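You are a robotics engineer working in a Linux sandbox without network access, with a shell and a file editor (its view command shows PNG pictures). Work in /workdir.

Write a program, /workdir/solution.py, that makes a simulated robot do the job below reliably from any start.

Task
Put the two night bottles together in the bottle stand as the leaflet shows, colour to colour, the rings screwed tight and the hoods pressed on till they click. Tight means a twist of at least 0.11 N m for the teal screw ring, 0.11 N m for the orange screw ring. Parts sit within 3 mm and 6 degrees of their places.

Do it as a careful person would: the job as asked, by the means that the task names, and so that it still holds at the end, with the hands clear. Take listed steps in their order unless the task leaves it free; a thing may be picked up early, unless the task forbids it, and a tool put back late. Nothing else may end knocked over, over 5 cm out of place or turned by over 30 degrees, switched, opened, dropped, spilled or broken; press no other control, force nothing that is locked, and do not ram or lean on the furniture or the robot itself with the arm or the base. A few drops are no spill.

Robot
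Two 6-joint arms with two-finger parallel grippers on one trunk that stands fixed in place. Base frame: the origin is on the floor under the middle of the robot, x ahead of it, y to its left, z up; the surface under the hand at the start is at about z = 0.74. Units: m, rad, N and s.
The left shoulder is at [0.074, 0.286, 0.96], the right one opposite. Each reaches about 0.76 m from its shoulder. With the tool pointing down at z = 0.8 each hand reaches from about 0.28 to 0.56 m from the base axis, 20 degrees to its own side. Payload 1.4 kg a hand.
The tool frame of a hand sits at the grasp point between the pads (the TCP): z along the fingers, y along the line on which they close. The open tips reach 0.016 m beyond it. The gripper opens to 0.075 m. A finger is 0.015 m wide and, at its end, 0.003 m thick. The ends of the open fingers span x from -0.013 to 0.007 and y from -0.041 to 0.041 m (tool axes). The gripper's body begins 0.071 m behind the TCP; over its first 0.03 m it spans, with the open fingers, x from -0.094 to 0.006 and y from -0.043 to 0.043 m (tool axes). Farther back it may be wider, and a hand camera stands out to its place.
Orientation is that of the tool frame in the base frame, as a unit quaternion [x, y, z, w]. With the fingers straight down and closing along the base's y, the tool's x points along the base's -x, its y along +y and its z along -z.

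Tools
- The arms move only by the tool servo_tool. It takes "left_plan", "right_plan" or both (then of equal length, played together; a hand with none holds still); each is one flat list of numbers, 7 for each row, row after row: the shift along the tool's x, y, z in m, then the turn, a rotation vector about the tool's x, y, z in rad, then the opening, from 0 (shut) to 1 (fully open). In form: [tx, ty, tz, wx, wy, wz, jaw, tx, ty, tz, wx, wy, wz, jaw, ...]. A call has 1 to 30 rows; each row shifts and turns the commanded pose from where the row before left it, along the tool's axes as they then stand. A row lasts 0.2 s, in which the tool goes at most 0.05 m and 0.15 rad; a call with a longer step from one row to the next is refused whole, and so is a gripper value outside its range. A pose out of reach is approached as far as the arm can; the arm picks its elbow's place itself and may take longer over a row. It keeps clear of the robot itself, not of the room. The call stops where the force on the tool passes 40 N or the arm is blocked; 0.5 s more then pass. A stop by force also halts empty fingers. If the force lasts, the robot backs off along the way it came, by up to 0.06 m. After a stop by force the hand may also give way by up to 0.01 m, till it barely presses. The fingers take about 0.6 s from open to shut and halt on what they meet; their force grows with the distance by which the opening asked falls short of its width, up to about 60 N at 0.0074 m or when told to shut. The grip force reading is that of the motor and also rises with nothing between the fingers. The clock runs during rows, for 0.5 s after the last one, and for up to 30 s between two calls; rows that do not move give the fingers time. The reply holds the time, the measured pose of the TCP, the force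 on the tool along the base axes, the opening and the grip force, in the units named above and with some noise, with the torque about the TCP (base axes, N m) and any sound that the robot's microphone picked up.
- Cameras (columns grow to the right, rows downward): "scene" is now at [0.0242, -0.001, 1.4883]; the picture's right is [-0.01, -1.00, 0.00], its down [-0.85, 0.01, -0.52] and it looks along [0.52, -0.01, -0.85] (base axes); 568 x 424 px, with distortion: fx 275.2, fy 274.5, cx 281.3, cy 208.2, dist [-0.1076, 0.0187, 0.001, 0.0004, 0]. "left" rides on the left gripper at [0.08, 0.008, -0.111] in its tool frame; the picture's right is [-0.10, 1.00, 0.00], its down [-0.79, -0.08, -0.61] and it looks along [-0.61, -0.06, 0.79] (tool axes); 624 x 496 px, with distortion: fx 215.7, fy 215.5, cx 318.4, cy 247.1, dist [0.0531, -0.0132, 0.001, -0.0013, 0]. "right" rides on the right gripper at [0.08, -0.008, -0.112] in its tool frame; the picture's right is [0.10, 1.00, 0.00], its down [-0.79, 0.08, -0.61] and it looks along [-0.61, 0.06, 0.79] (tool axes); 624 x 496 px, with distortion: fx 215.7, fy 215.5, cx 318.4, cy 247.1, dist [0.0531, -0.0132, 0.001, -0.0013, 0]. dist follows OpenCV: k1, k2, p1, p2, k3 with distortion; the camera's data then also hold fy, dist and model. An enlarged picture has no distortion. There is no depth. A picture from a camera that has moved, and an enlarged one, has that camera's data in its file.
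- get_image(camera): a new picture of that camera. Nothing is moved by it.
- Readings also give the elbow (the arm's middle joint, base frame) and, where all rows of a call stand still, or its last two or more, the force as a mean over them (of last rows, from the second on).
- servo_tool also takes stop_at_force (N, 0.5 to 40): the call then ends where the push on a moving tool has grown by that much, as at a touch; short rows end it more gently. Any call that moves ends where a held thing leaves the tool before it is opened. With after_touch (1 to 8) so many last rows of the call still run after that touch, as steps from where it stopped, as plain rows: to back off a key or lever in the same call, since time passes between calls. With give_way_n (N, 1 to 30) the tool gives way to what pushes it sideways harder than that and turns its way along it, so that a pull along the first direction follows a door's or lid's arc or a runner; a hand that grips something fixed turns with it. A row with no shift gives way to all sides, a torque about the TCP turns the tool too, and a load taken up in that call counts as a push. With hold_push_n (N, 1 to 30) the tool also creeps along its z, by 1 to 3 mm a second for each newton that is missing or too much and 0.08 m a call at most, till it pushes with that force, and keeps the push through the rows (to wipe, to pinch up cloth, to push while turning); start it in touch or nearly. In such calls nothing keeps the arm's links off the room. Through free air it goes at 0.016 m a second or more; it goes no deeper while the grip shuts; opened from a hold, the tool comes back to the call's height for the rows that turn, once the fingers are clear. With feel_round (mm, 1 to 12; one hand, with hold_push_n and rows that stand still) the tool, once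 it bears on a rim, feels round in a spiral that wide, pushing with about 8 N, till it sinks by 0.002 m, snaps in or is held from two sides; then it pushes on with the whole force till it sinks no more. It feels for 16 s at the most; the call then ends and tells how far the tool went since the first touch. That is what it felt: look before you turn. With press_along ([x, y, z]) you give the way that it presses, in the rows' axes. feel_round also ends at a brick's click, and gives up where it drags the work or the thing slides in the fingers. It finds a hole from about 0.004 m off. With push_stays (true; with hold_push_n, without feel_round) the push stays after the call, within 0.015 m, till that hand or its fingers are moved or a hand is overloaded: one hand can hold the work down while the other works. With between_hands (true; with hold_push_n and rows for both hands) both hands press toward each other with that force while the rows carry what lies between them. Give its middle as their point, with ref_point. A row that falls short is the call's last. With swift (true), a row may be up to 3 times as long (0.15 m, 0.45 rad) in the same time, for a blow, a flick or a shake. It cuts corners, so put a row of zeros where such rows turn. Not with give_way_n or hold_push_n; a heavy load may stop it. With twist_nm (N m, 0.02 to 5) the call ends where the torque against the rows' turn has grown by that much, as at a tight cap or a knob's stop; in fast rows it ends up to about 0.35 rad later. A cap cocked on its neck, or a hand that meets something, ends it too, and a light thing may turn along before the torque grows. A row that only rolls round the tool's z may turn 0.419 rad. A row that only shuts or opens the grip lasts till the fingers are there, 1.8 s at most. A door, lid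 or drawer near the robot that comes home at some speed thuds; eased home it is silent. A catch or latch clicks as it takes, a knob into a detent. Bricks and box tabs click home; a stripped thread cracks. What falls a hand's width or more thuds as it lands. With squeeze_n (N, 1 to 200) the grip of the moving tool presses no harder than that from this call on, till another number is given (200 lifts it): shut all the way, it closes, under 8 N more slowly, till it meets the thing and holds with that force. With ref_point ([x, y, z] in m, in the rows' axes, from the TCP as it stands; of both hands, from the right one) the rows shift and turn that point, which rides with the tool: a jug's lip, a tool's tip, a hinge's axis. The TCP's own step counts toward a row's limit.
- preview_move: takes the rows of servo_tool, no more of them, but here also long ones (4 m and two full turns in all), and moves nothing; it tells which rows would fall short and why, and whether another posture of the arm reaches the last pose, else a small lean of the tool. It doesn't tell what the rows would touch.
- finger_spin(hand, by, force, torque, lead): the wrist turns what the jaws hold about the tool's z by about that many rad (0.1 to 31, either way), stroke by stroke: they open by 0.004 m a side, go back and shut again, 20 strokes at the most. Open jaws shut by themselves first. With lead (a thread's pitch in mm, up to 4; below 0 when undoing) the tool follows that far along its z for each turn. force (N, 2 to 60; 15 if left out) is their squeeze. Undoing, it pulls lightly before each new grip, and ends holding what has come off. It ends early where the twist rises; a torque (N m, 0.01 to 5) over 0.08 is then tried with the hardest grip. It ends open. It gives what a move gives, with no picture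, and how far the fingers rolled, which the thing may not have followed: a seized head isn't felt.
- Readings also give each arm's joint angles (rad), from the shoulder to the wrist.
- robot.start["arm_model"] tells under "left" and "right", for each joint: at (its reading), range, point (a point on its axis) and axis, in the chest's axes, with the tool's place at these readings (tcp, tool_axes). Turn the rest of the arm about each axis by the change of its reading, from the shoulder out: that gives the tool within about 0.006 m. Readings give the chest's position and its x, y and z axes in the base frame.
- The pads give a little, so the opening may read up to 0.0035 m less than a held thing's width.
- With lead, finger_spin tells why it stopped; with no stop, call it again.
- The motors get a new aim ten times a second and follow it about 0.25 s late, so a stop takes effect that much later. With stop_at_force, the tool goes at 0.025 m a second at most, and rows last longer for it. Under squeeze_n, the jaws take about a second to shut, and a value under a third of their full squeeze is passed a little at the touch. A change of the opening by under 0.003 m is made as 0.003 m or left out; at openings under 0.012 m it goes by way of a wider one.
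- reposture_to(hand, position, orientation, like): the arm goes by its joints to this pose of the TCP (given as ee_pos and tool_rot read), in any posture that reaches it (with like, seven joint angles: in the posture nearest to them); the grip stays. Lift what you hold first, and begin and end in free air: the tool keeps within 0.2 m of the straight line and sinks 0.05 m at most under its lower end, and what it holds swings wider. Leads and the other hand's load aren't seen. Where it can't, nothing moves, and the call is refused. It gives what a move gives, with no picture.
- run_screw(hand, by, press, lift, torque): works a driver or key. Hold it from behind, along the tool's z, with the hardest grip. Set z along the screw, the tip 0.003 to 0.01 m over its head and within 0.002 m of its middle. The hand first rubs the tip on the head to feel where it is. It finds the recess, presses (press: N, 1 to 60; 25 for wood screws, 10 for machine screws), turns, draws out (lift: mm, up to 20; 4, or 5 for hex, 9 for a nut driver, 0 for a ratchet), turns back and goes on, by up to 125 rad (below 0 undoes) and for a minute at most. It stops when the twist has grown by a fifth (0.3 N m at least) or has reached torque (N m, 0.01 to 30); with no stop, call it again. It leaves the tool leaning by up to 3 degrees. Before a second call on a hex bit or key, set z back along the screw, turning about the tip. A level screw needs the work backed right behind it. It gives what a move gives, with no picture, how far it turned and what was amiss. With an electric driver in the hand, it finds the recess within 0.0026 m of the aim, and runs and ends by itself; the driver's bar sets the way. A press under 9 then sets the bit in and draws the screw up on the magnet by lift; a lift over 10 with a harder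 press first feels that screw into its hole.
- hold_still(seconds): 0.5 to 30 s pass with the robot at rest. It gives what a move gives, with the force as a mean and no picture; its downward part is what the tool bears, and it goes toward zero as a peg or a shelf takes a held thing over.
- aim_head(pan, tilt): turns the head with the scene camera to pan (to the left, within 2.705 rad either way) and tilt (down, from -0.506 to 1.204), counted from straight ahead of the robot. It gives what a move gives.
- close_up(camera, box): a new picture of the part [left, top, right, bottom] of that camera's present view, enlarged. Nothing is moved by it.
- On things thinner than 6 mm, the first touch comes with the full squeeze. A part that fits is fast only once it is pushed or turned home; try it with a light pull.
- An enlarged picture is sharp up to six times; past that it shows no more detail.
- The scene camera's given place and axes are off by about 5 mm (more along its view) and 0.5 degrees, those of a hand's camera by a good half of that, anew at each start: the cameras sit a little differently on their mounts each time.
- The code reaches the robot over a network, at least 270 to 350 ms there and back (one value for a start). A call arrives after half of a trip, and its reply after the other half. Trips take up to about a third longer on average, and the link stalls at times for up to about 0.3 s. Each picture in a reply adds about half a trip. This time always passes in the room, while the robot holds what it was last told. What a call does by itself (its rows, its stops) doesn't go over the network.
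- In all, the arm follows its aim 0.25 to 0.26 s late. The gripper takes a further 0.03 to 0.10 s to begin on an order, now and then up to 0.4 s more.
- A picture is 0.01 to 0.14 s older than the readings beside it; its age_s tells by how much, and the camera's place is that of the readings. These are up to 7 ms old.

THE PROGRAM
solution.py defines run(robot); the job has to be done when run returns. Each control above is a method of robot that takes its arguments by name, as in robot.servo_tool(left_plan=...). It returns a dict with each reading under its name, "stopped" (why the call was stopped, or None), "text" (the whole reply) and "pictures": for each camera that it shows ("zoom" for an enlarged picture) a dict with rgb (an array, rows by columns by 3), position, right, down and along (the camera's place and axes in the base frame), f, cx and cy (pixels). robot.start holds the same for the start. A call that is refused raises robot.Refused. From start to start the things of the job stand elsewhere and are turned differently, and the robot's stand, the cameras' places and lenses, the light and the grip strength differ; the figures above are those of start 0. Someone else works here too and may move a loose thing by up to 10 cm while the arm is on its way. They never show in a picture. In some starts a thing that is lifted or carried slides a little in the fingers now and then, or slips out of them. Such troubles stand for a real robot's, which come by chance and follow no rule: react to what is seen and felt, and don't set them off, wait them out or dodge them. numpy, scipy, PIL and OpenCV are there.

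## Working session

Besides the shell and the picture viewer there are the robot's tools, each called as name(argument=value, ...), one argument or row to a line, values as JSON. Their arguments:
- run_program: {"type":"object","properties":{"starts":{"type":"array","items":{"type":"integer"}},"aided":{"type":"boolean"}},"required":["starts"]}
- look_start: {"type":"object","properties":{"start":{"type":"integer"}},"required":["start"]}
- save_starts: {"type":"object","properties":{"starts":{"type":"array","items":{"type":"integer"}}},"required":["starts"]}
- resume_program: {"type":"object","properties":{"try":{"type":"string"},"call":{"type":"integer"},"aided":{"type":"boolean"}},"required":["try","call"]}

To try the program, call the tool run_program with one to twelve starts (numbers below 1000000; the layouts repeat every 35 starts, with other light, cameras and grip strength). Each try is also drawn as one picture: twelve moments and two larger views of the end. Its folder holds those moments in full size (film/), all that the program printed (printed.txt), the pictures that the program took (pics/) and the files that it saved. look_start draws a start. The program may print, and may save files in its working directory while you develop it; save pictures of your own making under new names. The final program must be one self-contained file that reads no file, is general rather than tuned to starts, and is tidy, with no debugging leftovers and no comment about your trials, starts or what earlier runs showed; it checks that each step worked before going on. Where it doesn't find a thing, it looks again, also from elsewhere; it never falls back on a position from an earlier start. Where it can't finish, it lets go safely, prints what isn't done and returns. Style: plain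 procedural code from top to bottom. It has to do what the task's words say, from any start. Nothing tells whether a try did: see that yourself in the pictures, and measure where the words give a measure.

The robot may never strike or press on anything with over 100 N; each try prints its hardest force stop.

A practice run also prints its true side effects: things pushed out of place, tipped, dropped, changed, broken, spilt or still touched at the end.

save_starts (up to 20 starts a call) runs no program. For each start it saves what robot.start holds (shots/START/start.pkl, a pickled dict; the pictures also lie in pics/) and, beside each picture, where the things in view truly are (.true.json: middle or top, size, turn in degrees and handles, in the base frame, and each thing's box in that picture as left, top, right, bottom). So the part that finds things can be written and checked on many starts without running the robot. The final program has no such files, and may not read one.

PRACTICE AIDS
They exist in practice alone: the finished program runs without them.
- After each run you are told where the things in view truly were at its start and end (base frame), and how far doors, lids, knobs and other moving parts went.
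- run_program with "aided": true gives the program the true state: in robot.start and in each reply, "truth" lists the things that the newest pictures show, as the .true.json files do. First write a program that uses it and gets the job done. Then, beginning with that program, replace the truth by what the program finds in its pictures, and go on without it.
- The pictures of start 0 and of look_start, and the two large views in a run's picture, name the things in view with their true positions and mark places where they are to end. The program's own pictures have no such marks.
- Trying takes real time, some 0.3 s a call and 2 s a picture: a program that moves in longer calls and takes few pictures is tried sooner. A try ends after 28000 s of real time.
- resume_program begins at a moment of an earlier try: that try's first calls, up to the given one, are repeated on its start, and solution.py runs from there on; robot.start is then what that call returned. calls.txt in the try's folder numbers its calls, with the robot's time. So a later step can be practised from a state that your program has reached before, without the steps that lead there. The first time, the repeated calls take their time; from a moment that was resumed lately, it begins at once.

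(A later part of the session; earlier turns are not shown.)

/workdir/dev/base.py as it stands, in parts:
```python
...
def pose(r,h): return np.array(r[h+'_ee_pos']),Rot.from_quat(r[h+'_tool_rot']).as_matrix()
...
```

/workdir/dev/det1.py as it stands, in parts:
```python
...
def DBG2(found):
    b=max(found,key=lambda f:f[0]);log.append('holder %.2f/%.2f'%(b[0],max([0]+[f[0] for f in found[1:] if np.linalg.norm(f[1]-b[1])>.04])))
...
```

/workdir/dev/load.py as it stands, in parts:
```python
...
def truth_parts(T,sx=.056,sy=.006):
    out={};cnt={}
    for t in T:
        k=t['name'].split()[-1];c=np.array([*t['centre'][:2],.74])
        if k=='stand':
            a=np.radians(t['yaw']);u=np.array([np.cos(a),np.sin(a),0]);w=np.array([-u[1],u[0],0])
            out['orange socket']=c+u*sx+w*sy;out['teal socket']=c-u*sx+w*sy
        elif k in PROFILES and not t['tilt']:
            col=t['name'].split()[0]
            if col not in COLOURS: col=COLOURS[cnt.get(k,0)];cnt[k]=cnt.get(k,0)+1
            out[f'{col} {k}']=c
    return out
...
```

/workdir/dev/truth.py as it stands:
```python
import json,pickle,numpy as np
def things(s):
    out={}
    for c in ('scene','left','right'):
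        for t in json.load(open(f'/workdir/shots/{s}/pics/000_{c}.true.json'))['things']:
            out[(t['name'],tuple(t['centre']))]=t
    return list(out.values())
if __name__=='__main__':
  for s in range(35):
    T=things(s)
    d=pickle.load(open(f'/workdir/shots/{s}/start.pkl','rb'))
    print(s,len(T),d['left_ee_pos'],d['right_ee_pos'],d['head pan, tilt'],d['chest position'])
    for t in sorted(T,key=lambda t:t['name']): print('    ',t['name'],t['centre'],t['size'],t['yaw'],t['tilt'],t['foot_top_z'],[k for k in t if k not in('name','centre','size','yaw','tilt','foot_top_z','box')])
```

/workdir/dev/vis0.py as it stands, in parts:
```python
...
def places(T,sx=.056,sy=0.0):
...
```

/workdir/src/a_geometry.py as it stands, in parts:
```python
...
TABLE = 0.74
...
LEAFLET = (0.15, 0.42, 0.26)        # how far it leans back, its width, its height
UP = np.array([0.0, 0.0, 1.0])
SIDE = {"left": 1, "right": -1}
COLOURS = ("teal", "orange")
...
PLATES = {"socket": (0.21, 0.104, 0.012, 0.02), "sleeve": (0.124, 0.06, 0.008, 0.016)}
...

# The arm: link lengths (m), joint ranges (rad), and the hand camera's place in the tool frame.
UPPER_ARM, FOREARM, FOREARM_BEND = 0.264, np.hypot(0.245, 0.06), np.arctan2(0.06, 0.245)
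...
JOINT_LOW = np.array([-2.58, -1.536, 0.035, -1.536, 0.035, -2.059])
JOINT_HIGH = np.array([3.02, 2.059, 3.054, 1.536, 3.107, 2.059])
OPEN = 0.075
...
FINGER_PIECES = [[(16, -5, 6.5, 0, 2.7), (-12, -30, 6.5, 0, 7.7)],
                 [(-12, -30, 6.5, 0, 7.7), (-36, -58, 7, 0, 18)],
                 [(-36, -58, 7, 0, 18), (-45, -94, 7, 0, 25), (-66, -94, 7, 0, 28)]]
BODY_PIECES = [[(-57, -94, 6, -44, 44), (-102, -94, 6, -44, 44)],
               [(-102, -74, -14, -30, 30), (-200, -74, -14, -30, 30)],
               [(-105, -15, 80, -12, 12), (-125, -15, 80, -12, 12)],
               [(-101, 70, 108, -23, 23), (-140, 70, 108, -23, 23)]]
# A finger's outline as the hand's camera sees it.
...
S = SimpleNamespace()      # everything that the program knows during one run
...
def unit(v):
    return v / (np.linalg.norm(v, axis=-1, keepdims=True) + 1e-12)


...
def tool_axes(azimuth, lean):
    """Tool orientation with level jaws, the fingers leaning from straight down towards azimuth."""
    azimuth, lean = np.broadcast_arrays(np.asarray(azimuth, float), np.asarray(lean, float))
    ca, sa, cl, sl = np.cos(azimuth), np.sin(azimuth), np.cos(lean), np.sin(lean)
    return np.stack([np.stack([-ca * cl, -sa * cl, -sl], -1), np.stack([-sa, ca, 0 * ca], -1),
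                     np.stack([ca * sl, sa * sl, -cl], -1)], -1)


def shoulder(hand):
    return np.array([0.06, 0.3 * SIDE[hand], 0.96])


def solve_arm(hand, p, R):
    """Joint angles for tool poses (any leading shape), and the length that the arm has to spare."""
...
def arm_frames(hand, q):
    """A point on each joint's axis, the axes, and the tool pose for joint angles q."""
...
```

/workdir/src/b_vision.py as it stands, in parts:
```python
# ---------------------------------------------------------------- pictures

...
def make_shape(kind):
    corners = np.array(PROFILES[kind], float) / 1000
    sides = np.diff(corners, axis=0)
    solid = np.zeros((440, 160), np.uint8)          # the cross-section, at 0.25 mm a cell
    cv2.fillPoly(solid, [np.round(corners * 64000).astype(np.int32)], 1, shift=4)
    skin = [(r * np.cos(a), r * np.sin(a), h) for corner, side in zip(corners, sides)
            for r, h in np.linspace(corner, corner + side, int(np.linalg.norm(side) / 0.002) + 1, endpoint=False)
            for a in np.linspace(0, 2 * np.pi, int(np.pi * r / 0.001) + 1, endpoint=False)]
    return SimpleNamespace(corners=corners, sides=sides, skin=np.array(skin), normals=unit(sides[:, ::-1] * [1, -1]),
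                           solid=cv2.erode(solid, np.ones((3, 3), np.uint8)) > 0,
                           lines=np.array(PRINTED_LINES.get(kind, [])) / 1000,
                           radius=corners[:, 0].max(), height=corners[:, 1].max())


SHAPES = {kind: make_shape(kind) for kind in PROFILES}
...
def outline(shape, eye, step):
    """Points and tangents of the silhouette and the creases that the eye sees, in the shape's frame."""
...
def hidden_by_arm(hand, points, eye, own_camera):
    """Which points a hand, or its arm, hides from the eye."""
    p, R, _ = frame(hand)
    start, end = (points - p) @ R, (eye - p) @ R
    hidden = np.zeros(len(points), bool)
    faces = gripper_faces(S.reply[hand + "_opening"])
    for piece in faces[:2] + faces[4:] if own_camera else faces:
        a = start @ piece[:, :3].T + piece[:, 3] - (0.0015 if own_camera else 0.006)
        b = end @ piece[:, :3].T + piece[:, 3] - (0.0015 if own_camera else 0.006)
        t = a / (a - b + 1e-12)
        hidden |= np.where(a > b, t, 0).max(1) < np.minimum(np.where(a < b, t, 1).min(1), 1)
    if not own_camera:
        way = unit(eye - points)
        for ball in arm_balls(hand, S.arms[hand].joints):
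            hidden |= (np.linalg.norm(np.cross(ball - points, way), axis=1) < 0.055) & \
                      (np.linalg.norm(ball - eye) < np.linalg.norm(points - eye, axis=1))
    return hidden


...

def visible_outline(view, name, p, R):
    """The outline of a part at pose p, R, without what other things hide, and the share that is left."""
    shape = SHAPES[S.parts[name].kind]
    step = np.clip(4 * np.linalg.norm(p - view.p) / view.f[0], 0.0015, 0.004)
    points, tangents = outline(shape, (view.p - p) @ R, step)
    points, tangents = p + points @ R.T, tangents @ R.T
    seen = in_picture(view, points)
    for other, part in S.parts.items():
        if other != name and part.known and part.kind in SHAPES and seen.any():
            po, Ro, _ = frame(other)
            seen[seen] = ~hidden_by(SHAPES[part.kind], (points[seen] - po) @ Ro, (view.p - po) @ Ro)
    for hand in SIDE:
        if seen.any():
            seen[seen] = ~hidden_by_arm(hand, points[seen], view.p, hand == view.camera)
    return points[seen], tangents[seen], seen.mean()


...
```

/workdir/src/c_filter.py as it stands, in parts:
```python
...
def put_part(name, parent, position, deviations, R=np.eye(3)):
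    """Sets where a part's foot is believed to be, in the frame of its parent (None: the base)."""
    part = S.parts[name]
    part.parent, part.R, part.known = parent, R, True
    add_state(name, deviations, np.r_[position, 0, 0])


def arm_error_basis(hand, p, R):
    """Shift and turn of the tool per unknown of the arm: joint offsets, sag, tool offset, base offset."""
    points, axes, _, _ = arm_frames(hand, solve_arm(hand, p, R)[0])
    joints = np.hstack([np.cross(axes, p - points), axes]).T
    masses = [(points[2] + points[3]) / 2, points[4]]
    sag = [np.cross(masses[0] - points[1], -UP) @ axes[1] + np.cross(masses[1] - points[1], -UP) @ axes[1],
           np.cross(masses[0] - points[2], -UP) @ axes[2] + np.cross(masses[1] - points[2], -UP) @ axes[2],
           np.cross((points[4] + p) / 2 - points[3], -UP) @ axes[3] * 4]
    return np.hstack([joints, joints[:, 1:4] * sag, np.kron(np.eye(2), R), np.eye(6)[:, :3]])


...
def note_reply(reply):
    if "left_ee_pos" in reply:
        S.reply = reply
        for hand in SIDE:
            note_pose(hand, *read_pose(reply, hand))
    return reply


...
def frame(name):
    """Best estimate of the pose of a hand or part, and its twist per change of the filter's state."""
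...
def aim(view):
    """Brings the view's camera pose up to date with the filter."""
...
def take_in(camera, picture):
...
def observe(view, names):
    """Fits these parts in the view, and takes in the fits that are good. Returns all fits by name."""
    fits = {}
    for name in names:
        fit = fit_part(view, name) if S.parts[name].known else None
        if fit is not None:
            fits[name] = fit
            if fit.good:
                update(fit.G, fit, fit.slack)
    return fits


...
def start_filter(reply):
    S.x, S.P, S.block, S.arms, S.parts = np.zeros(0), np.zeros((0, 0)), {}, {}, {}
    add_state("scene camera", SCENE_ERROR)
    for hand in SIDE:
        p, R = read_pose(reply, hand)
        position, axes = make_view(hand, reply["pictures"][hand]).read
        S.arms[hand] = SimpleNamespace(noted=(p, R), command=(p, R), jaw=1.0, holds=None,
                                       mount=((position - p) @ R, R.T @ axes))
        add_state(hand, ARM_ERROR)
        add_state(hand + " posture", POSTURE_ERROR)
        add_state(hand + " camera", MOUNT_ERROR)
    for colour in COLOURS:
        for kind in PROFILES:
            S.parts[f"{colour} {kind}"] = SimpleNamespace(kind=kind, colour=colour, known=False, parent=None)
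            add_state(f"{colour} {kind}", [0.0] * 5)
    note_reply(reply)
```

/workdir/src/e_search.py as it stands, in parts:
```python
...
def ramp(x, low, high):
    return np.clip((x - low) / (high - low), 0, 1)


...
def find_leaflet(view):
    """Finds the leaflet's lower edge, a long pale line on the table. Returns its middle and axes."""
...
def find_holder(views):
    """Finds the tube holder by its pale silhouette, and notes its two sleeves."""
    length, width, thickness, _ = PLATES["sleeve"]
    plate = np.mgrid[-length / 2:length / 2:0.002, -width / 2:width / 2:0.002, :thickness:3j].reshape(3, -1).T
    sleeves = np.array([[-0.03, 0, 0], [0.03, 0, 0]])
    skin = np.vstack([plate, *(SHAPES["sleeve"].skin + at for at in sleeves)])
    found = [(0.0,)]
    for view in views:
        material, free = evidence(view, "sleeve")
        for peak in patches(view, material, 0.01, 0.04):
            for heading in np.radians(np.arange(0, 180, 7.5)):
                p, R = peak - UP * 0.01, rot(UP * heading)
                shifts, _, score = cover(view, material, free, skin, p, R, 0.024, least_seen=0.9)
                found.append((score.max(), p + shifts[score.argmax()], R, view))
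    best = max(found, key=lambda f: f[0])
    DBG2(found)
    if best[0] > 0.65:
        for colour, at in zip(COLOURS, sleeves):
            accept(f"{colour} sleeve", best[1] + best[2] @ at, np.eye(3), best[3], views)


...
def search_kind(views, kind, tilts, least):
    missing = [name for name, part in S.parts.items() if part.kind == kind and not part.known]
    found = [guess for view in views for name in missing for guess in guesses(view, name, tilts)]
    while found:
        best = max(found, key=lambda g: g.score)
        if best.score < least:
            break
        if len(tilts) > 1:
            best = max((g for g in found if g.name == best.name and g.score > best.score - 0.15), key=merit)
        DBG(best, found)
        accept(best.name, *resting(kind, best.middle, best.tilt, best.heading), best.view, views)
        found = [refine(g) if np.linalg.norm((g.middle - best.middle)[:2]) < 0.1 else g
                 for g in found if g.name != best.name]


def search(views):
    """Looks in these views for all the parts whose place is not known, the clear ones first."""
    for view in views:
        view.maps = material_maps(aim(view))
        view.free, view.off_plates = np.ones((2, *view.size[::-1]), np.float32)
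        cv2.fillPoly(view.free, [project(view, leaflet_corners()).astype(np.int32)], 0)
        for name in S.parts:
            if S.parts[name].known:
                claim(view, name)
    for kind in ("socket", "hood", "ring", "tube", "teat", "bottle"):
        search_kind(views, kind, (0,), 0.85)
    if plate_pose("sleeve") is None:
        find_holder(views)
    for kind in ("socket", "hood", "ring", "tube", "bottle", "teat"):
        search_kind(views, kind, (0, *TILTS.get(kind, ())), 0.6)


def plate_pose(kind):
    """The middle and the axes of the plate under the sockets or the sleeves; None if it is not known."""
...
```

```bash
cd /workdir && python3 - <<'E'
s=open('src/a_geometry.py').read()
s=s.replace('''               [(-105, -15, 80, -12, 12), (-125, -15, 80, -12, 12)],
               [(-101, 70, 108, -23, 23), (-140, 70, 108, -23, 23)]]''','''               [(-105, -15, 80, -12, 12), (-125, -15, 80, -12, 12)],
               [(-98, 92, 97, -26, 26), (-116, 68, 111, -26, 26), (-142, 68, 78, -26, 26)]]''')
s=s.replace('''# The arm: link lengths''','''# How a part is gripped: the fingertips' height over its foot, its width there, the squeeze in N.
GRIPS = {"bottle": (0.055, 0.055, 15), "tube": (0.0706, 0.0224, 15), "teat": (0.005, 0.0316, 7),
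         "ring": (0.0064, 0.0503, 15), "hood": (0.014, 0.056, 18)}
SOFT = ("teat", "hood")
# Where a part goes, in the leaflet's order: onto what, its foot's height over that one's foot, how far
# it reaches over what is there, and how much of that way is a close fit.
SEATS = {"bottle": ("socket", 0.012, 0.024, 0.024), "tube": ("bottle", 0.0335, 0.0665, 0.007),
         "teat": ("bottle", 0.102, 0.011, 0.011), "ring": ("bottle", 0.0955, 0.045, 0.01),
         "hood": ("bottle", 0.095, 0.045, 0.014)}
THREAD_PITCH, TIGHT_HEIGHT = 0.004, 0.091

# The arm: link lengths''')
open('src/a_geometry.py','w').write(s)

s=open('src/b_vision.py').read()
s=s.replace('''    return SimpleNamespace(corners=corners, sides=sides, skin''','''    around = np.pad(1 - solid, ((160, 160), (0, 160)), constant_values=1)
    return SimpleNamespace(distance=cv2.distanceTransform(around, cv2.DIST_L2, 5)[::4, ::4] / 4000,
                           corners=corners, sides=sides, skin''')
s=s.replace('''    points, tangents = outline(shape, (view.p - p) @ R, step)
    points, tangents = p + points @ R.T, tangents @ R.T
''','''    M = squash(name) @ R
    points, tangents = outline(shape, np.linalg.solve(M, view.p - p), step)
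    points, tangents = p + points @ M.T, tangents @ M.T
''')
s=s.replace('''        if other != name and part.known and part.kind in SHAPES and seen.any():''','''        if other != name and located(other) and seen.any():''')
s=s.replace('''def visible_outline(''','''def squash(name):
    """How the jaws deform a soft part that they hold."""
    part = S.parts[name]
    if not (part.known and part.parent in SIDE and part.kind in SOFT):
        return np.eye(3)
    across = frame(part.parent)[1][:, 1]
    share = np.clip((S.reply[part.parent + "_opening"] + 0.0004) / GRIPS[part.kind][1], 0.6, 1)
    return np.eye(3) - (1 - share) * np.outer(across, across)


def visible_outline(''')
open('src/b_vision.py','w').write(s)

s=open('src/c_filter.py').read()
s=s.replace('''def arm_error_basis''','''def located(name):
    """Whether the place of a part is known, and that of whatever it sits on."""
    return name not in S.parts or (S.parts[name].known and located(S.parts[name].parent))


def arm_error_basis''')
s=s.replace('if S.parts[name].known else None','if located(name) else None').replace(', jaw=1.0, holds=None,',', jaw=1.0,')
open('src/c_filter.py','w').write(s)

s=open('src/e_search.py').read()
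s=s.replace('''            if S.parts[name].known:
                claim''','''            if located(name):
                claim''')
s=s.replace('        DBG(best, found)\n','').replace('    DBG2(found)\n','')
open('src/e_search.py','w').write(s)
E
cat > src/f_plan.py <<'E'


# ---------------------------------------------------------------- planning

AZIMUTHS = np.radians(np.arange(0, 360, 10))
LEANS = np.radians([-30, -15, 0, 10, 20, 28, 36, 43, 50, 58, 68, 78, 90])
CRUISE = TABLE + 0.118      # over this height the hands clear whatever stands loose on the table
FAR = 0.03                  # clearances are not worked out beyond this


def piece_points(slabs, spacing):
    """Points on the surface of a convex piece of the gripper."""
    points = []
    for a, b in zip(slabs, slabs[1:]):
        for t in np.linspace(0, 1, int(abs(a[0] - b[0]) / spacing) + 2):
            z, x0, x1, y0, y1 = np.add(np.multiply(a, 1 - t), np.multiply(b, t))
            xs, ys = (np.linspace(low, high, int((high - low) / spacing) + 2) for low, high in ((x0, x1), (y0, y1)))
            points += [(x, y, z) for x in xs for y in ys if t == 0 or x in xs[[0, -1]] or y in ys[[0, -1]]]
    return np.array(points) / 1000


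FINGER_POINTS = np.vstack([piece_points(slabs, spacing) for slabs, spacing in zip(FINGER_PIECES, (6, 10, 22))])
BODY_POINTS = np.vstack([piece_points(slabs, 16) for slabs in BODY_PIECES])


def gripper_points(opening):
    finger = FINGER_POINTS + [0, opening / 2, 0]
    return np.vstack([finger, finger * [1, -1, 1], BODY_POINTS]).astype(np.float32)


def part_distance(kind, local):
    table = SHAPES[kind].distance
    r = np.minimum(np.hypot(local[..., 0], local[..., 1]) * 1000 + 0.5, table.shape[1] - 1)
    return table[np.clip(local[..., 2] * 1000 + 40.5, 0, len(table) - 1).astype(int), r.astype(int)]


def free_distance(points, skip=()):
    """How far points are from the nearest obstacle over the table, up to FAR."""
    flat = points.reshape(-1, 3)
    x, y, z = np.ascontiguousarray(flat.T)
    distance = np.minimum(np.maximum(x - 0.18, z - 0.9), FAR)
    distance = np.minimum(distance, np.maximum(np.hypot(x - 0.06, np.abs(y) - 0.3) - 0.07, z - 1.02))
    if S.leaflet is not None:
        depth, across, height = ((flat - S.leaflet[0]) @ S.leaflet[1]).T
        face = (height * LEAFLET[0] - depth * LEAFLET[2]) / np.hypot(LEAFLET[0], LEAFLET[2])
        distance = np.minimum(distance, np.max([face, np.abs(across) - LEAFLET[1] / 2, height - LEAFLET[2]], 0) - 0.006)
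    for kind, (length, width, thickness, corner) in PLATES.items():
        if plate_pose(kind):
            p, R = plate_pose(kind)
            near = np.flatnonzero(z < TABLE + thickness + FAR)
            local = (flat[near] - p) @ R
            aside = np.linalg.norm(np.maximum(np.abs(local[:, :2]) - [length / 2, width / 2] + corner, 0), axis=1)
            distance[near] = np.minimum(distance[near], np.hypot(np.maximum(aside - corner, 0),
                                                                 np.maximum(local[:, 2] - thickness, 0)))
    for name, part in S.parts.items():
        if located(name) and name not in skip and part.parent not in SIDE:
            p, R, _ = frame(name)
            shape = SHAPES[part.kind]
            middle, bound = p + R[:, 2] * shape.height / 2, np.hypot(shape.radius, shape.height / 2) + FAR
            near = np.flatnonzero((np.abs(x - middle[0]) < bound) & (np.abs(y - middle[1]) < bound)
                                  & (z < middle[2] + bound))
            distance[near] = np.minimum(distance[near], part_distance(part.kind, (flat[near] - p) @ R))
    return distance.reshape(points.shape[:-1])


def placed(points, p, R):
    """Points of the tool frame in the base frame, for each of the poses p, R."""
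    return p[..., None, :].astype(np.float32) + points @ np.swapaxes(R, -1, -2).astype(np.float32)


def reach_margin(hand, p, R):
    """How far the arm is from its nearest limit at these poses, in rad."""
    joints, spare = solve_arm(hand, p, R)
    return np.minimum(np.minimum(joints - JOINT_LOW, JOINT_HIGH - joints).min(-1), spare * 12)


def way_in(R):
    """The direction, nearest to the vertical, in which open jaws can leave what lies between them."""
    return unit(UP - R[..., 1] * R[..., 2:, 1])


def hover_rise(points, p, R, least):
    """How far over p the tool hovers: by least, and so that all its points are at the cruising height."""
    return np.maximum(least, CRUISE - p[..., 2] - (R[..., 2, :] @ points.T).min(-1))


def grip_table(kind):
    """Tool poses that grip a part, in the part's frame, by lean and azimuth."""
    R = tool_axes(AZIMUTHS, LEANS[:, None])
    on_axis = np.stack([0.0007 + 0.003 * np.sin(LEANS), 0 * LEANS, 0.013 - 0.005 * ramp(LEANS, 0.8, 1.5)], -1)
    p = -np.einsum("laij,lj->lai", R, on_axis)
    p[..., 2] = GRIPS[kind][0] - (R[..., 2, :] @ np.array([[0.0065, 0, 0.016], [-0.005, 0, 0.016]]).T).min(-1)
    return p, R


def rate(hand, p, R, opening, rise, skip):
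    """The cost of working at each of these tool poses and of hovering over it; infinite where it can't be done."""
    way = way_in(R)
    margin = np.min([reach_margin(hand, p + shift, R) for shift in (-0.004 * UP, way * 0.04, UP * rise[..., None])], 0)
    able = (margin > 0.03) & (way[..., 2] > 0.5) & (R[..., 2, 2] < 0.1)
    points = gripper_points(opening)
    need = np.interp(points[:, 2], [-0.06, 0.01], [0.007, 0.002])
    path = p[able][:, None] + way[able][:, None] * np.array([0, 0.012, 0.03, 0.055])[:, None]
    cloud = placed(points, path, R[able][:, None])
    room = np.minimum((free_distance(cloud, skip) - need).min((1, 2)),
                      4 * (cloud[:, 0, :, 2] - TABLE - need).min(1) + 0.002)
    slant = np.arccos(np.clip(-R[able][:, 2, 2], -1, 1))
    cost = np.full(able.shape, np.inf)
    cost[able] = np.where(room > 0, 0.08 / margin[able] + 2 * ramp(-room, -0.014, 0) ** 2 + slant ** 2 + 0.3 * slant
                          + (R[able][:, 2, 0] > 0) * slant + 2 * R[able][:, 2, 1] ** 2
                          + 0.1 * np.abs(solve_arm(hand, p[able], R[able])[0][:, 5]), np.inf)
    return cost


def jaw_widths(kind):
    """Openings for going round a part: a roomy one and one for tight places."""
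    return min(OPEN, GRIPS[kind][1] + 0.022), GRIPS[kind][1] + 0.009


def stack_of(name):
    return [f"{S.parts[name].colour} {kind}" for kind in SEATS if S.parts[f"{S.parts[name].colour} {kind}"].seated]


def rate_grips(hand, name, foot, axes, opening, least, skip):
    """The cost of each grip of grip_table on a part at this pose."""
    kind = S.parts[name].kind
    p, R = grip_table(kind)
    p, R = foot + p @ axes.T, axes @ R
    lowest = foot[2] + (SHAPES[kind].skin @ axes[2]).min()
    rise = hover_rise(gripper_points(opening), p, R, max(least, CRUISE - 0.02 - lowest))
    return rate(hand, p, R, opening, rise, skip)


def plan_move(name, start, end, depth, skip=()):
    """The best hand and grip for taking a part from the pose start to the pose end; None if there is none."""
    kind, plans = S.parts[name].kind, []
    wide, narrow = jaw_widths(kind)
    for hand in SIDE:
        there = rate_grips(hand, name, *end, narrow, depth + 0.015, [name, *skip]).min(1)
        for opening, extra in ((wide, 0), (narrow, 0.8)) if np.isfinite(there).any() else ():
            cost = rate_grips(hand, name, *start, opening, 0.05, [name]) + there[:, None] + extra
            best = np.unravel_index(cost.argmin(), cost.shape)
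            plans.append(SimpleNamespace(cost=cost[best], hand=hand, grip=best, opening=opening))
            if cost[best] < there.min() + 1.2:
                break
    return min((plan for plan in plans if np.isfinite(plan.cost)), key=lambda plan: plan.cost, default=None)


def held_by(hand):
    return next((name for name, part in S.parts.items() if part.known and part.parent == hand), None)


def moving_points(hand):
    """Points of the gripper and of what it holds, in the tool frame."""
    points, name = gripper_points(S.reply[hand + "_opening"]), held_by(hand)
    if name is None:
        return points
    (p, R, _), (foot, axes, _) = frame(hand), frame(name)
    return np.vstack([points, (foot + SHAPES[S.parts[name].kind].skin[::17] @ axes.T - p) @ R]).astype(np.float32)


def raised(hand, p, R, rise):
    """Joint angles for a pose that is raised, and drawn towards the shoulder as far as that takes."""
    spots = p + UP * rise + np.arange(0, 0.25, 0.01)[:, None] * unit((shoulder(hand) - p) * [1, 1, 0])
    axes = np.broadcast_to(R, (len(spots), 3, 3))
    joints = solve_arm(hand, spots, axes)[0][np.argmax(np.minimum(reach_margin(hand, spots, axes), 0.06))]
    return np.clip(joints, JOINT_LOW + 0.02, JOINT_HIGH - 0.02)


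def plan_route(hand, p, R):
    """Tool poses along a path to p, R that is straight in the joints, by way of higher poses if need be."""
    now, turned, _ = frame(hand)
    points, routes = moving_points(hand), []
    for first, second in ((0, 0), (0.03, 0.03), (0.07, 0), (0, 0.07), (0.07, 0.07), (0.12, 0.12), (0.18, 0.18)):
        stations = [solve_arm(hand, now, turned)[0], raised(hand, now, turned, first), raised(hand, p, R, second),
                    solve_arm(hand, p, R)[0]]
        joints = np.vstack([np.linspace(a, b, int(np.abs(b - a).max() / 0.03) + 2) for a, b in zip(stations, stations[1:])])
        spots, axes = (np.array(column) for column in zip(*(arm_frames(hand, q)[2:] for q in joints)))
        cloud = placed(points, spots, axes)
        room = np.minimum(free_distance(cloud), cloud[..., 2] - CRUISE + FAR).min(1)
        steps = np.maximum(np.linalg.norm(np.diff(spots, axis=0), axis=1),
                           0.3 * np.abs(np.diff(joints, axis=0)).max(1))
        gone = np.r_[0, np.cumsum(steps)]
        wanted = np.minimum(np.minimum(room[0] + 0.2 * gone, room[-1] + 0.2 * (gone[-1] - gone)) - 0.004, 0.022)
        marks = np.searchsorted(gone, np.linspace(0, gone[-1], int(gone[-1] / 0.03) + 2)[1:-1])
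        routes.append(((room - wanted).min(), [(spots[i], axes[i]) for i in marks] + [(p, R)]))
        if routes[-1][0] >= 0:
            break
    return max(routes, key=lambda route: route[0])[1]
E
cat > dev/mkstates.py <<'E'
"""world models for all 35 layouts, for offline planner tests"""
from load import *
from truth import things
SV={5:40,7:42,9:44,11:46,16:51,19:54,22:57,26:61,28:63,34:69,12:47,3:38}
out={}
for s in range(35):
    if s in SV:
        d=pickle.load(open(f'/workdir/runs/018_start{SV[s]}/survey.pkl','rb'))
        start_filter(d['start']);note_reply(d['reply']);V=[take_in('scene',p) for p in d['pics']]
        T=d['truth'];S.leaflet=find_leaflet(V[0]);search(V[1:3])
        for v in V[3:]: observe(v,list(S.parts))
        off=np.mean([c-frame(n)[0] for n,c in truth_parts(T).items() if n.split()[1] in('socket',)],0)*[1,1,0]
        W={n:(frame(n)[0]+off,frame(n)[1]) for n in S.parts if S.parts[n].known};L=(S.leaflet[0]+off,S.leaflet[1])
    else:
        d=pickle.load(open(f'/workdir/shots/{s}/start.pkl','rb'));start_filter(d);v=take_in('scene',d['pictures']['scene'])
        S.leaflet=find_leaflet(v)
        for n,c in truth_parts(things(s)).items(): put_part(n,None,c,[.0005]*5)
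        observe(v,list(S.parts));S.leaflet=find_leaflet(aim(v));search([v])
        W={n:frame(n)[:2] for n in S.parts if S.parts[n].known};L=S.leaflet
    out[s]=(W,L)
    if len(W)<14: print(s,'missing',[n for n in S.parts if n not in W])
pickle.dump(out,open('/workdir/dev/worlds.pkl','wb'))
E
cat > dev/plan1.py <<'E'
from load import *
WS=pickle.load(open('/workdir/dev/worlds.pkl','rb'));d=pickle.load(open(f'/workdir/shots/0/start.pkl','rb'))
def setup(s):
    W,L=WS[s];start_filter(d);S.leaflet=L
    for n,(p,R) in W.items(): put_part(n,None,p,[.001]*5,R)
    for p in S.parts.values(): p.seated=False
    for k in('tube','teat'):
        a,b=(f'{c} {k}' for c in COLOURS)
        if a in W and b in W and (W[a][0][1]-W[b][0][1])*(W['teal socket'][0][1]-W['orange socket'][0][1])<0:
            put_part(a,None,W[b][0],[.001]*5,W[b][1]);put_part(b,None,W[a][0],[.001]*5,W[a][1])
if __name__=='__main__':
  for s in map(int,sys.argv[1:]) if sys.argv[1:] else range(35):
    setup(s);t0=time.time();o=[]
    for k,(base,h,depth,_) in SEATS.items():
        for c in COLOURS:
            n=f'{c} {k}';b=f'{c} {base}'
            if not S.parts[n].known: continue
            pl=plan_move(n,frame(n)[:2],(frame(b)[0]+UP*h,np.eye(3)),depth,stack_of(n))
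            o.append(f'{c[0]}{k[:2]}:'+('NONE' if pl is None else '%s%d/%.1f%s'%(pl.hand[0],round(np.degrees(LEANS[pl.grip[0]])),pl.cost,'n' if pl.opening<jaw_widths(k)[0] else '')))
            put_part(n,b,UP*h,[.001]*5);S.parts[n].seated=True
    print(s,'%.0fs'%(time.time()-t0),' '.join(o))
E
cd dev && python3 mkstates.py && python3 plan1.py
```

```text
29 missing ['teal sleeve', 'orange sleeve']
0 2s tbo:r20/0.8 obo:r28/1.2 ttu:r20/0.9 otu:r50/2.3 tte:l28/1.0 ote:r10/0.5 tri:l10/0.5 ori:r20/0.7 tho:NONE oho:r20/0.7
1 2s tbo:l0/0.4 obo:r36/1.5 ttu:l36/1.5 otu:r20/0.9 tte:l28/1.1 ote:r20/0.8 tri:l10/0.5 ori:r20/0.8 tho:l10/0.5 oho:r20/0.8
2 2s tbo:l10/0.6 obo:r28/1.4 ttu:l20/0.8 otu:l28/1.0 tte:l20/0.7 ote:l20/1.0 tri:l20/0.7 ori:l28/1.0 tho:l20/0.7 oho:r36/1.4
3 2s tbo:l20/0.8 obo:r36/1.4 ttu:r10/0.5 otu:l20/1.0 tte:r10/0.5 ote:l36/1.5 tri:r10/0.5 ori:r10/0.6 tho:l20/0.7 oho:r20/0.9
4 2s tbo:l36/1.8 obo:l20/0.8 ttu:r28/1.1 otu:l20/0.7 tte:r50/2.7 ote:l43/1.8 tri:l10/0.5 ori:r43/2.0 tho:l10/0.6 oho:l28/1.0
5 2s tbo:l10/0.6 obo:r20/0.7 ttu:r36/1.5 otu:l58/2.2 tte:r20/0.7 ote:l28/1.0 tri:l10/0.6 ori:r28/1.2 tho:l28/1.0 oho:r20/0.7
6 2s tbo:l20/0.7 obo:r10/0.5 ttu:r10/0.5 otu:l20/0.7 tte:r20/1.0 ote:l10/0.4 tri:l20/0.8 ori:r10/0.5 tho:l20/1.0 oho:r28/1.1
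7 2s tbo:l10/0.5 obo:r20/0.9 ttu:NONE otu:l36/1.6 tte:l20/0.8 ote:l20/0.9 tri:l10/0.5 ori:r36/1.5 tho:l10/0.5 oho:l20/0.8
8 2s tbo:l20/1.0 obo:r36/1.4 ttu:r28/1.1 otu:l20/0.7 tte:r0/0.4 ote:l10/0.7 tri:l20/0.8 ori:r10/0.6 tho:l20/0.9 oho:r10/0.6
9 2s tbo:l20/0.7 obo:r36/1.5 ttu:r10/0.7 otu:NONE tte:r10/0.5 ote:l20/0.7 tri:l0/0.5 ori:r28/1.0 tho:l10/0.5 oho:r28/1.1
10 2s tbo:l10/0.6 obo:r28/1.1 ttu:r36/1.4 otu:r10/0.6 tte:NONE ote:l28/1.1 tri:l10/0.6 ori:r10/0.5 tho:l10/0.6 oho:r10/0.5
11 2s tbo:l0/0.4 obo:r36/1.4 ttu:r36/7.0n otu:l36/1.6 tte:r20/0.7 ote:l28/1.1 tri:l28/1.1 ori:l20/0.8 tho:l10/0.5 oho:r36/1.4
12 2s tbo:l28/1.1 obo:r20/0.9 ttu:r10/0.7 otu:l28/1.1 tte:r20/0.8 ote:l20/0.8 tri:NONE ori:r36/1.5 tho:l10/0.5 oho:l20/0.9
13 2s tbo:r20/0.8 obo:r28/1.1 ttu:r20/0.9 otu:r36/1.5 tte:l36/1.5 ote:r10/0.7 tri:l36/1.5 ori:r20/0.9 tho:l36/1.5 oho:r10/0.5
14 2s tbo:l28/1.2 obo:r10/0.6 ttu:l10/0.5 otu:r20/0.7 tte:l10/0.5 ote:r10/0.5 tri:l0/0.4 ori:r50/2.3 tho:l28/1.5 oho:r28/1.0
15 1s tbo:l20/0.7 obo:r36/1.7 ttu:l20/0.8 otu:l28/1.1 tte:l20/0.7 ote:r36/1.5 tri:l20/0.7 ori:l28/1.0 tho:l50/2.4 oho:r36/1.4
16 1s tbo:l50/2.5 obo:r36/1.4 ttu:l28/1.0 otu:r28/1.3 tte:l20/0.8 ote:r28/1.1 tri:r20/0.8 ori:r28/1.1 tho:l28/1.2 oho:r28/1.2
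17 1s tbo:l28/1.1 obo:r36/1.7 ttu:l28/1.0 otu:r28/1.4 tte:l20/0.8 ote:r28/1.1 tri:l20/0.8 ori:r28/1.1 tho:l20/0.9 oho:r28/1.2
18 2s tbo:l28/1.2 obo:r28/1.0 ttu:r20/0.8 otu:r36/1.8 tte:l10/0.6 ote:r10/0.5 tri:l10/0.6 ori:r20/0.7 tho:l20/0.8 oho:r10/0.5
19 2s tbo:l20/0.8 obo:r36/1.6 ttu:r10/0.6 otu:r58/5.4n tte:r20/0.8 ote:l10/0.5 tri:l20/0.9 ori:r20/0.7 tho:l20/0.7 oho:r20/0.7
20 2s tbo:l28/1.0 obo:r28/1.0 ttu:l10/0.6 otu:l10/0.5 tte:l10/0.4 ote:l0/0.3 tri:l36/1.6 ori:r36/1.4 tho:l10/0.5 oho:r28/1.1
21 2s tbo:l0/0.4 obo:r10/0.6 ttu:l10/0.5 otu:l28/1.1 tte:l10/0.5 ote:r28/1.1 tri:l10/0.5 ori:r0/0.4 tho:l28/1.0 oho:r28/1.0
22 2s tbo:l20/0.7 obo:r10/0.6 ttu:r78/3.9 otu:l43/2.0 tte:l28/1.0 ote:l10/0.4 tri:l10/0.6 ori:r20/0.7 tho:l20/0.8 oho:r20/0.7
23 2s tbo:l10/0.6 obo:r20/0.7 ttu:l20/0.7 otu:l28/1.0 tte:l10/0.6 ote:r20/0.7 tri:l10/0.6 ori:r20/0.8 tho:l10/0.6 oho:r20/0.8
24 2s tbo:l20/0.7 obo:r10/0.6 ttu:r36/1.4 otu:r10/0.7 tte:l20/0.7 ote:r10/0.5 tri:l20/0.8 ori:r10/0.6 tho:l28/1.1 oho:r10/0.6
25 2s tbo:l10/0.5 obo:l10/0.7 ttu:l10/0.6 otu:l28/1.1 tte:r10/0.6 ote:l0/0.3 tri:l10/0.4 ori:r36/1.4 tho:l28/1.1 oho:r43/1.9
26 2s tbo:l10/0.7 obo:r28/1.4 ttu:l43/1.8 otu:NONE tte:l10/0.6 ote:l28/1.1 tri:l20/0.7 ori:r36/1.5 tho:l20/0.7 oho:r36/1.4
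27 2s tbo:l28/1.1 obo:r0/0.4 ttu:l28/1.1 otu:r28/1.3 tte:r28/1.0 ote:r36/1.7 tri:l28/1.1 ori:r28/1.1 tho:l28/1.1 oho:r10/0.5
28 2s tbo:l20/0.8 obo:r20/0.9 ttu:r50/3.1 otu:l20/1.0 tte:r20/0.7 ote:l20/0.9 tri:l0/0.4 ori:r28/1.1 tho:l20/0.7 oho:r28/1.0
29 2s tbo:l10/0.5 obo:r28/1.3 ttu:r20/0.7 otu:l20/0.8 tte:r10/0.5 ote:l20/0.9 tri:l10/0.5 ori:r28/1.1 tho:l10/0.6 oho:r28/1.1
30 1s tbo:l36/1.4 obo:r20/0.8 ttu:l28/1.0 otu:r28/1.1 tte:l20/0.9 ote:r28/1.2 tri:l20/1.0 ori:r20/0.9 tho:l28/1.0 oho:r28/1.0
31 2s tbo:l28/1.0 obo:r43/2.0 ttu:l10/0.7 otu:r28/1.1 tte:l10/0.5 ote:l20/0.7 tri:l10/0.6 ori:r28/1.1 tho:l10/0.7 oho:r28/1.0
32 2s tbo:l20/0.8 obo:l10/0.5 ttu:l10/0.6 otu:l20/0.7 tte:l10/0.6 ote:l28/1.3 tri:l10/0.5 ori:r36/1.4 tho:l20/0.8 oho:l20/0.7
33 2s tbo:l36/1.5 obo:r28/1.1 ttu:r20/0.8 otu:l20/0.7 tte:r10/0.6 ote:l36/1.4 tri:l20/0.8 ori:r28/1.2 tho:l10/0.5 oho:l28/1.1
34 2s tbo:l36/1.5 obo:r20/0.7 ttu:l10/0.6 otu:r-30/4.0 tte:l10/0.5 ote:l20/0.7 tri:l10/0.5 ori:r20/0.7 tho:l10/0.6 oho:r50/2.8
```

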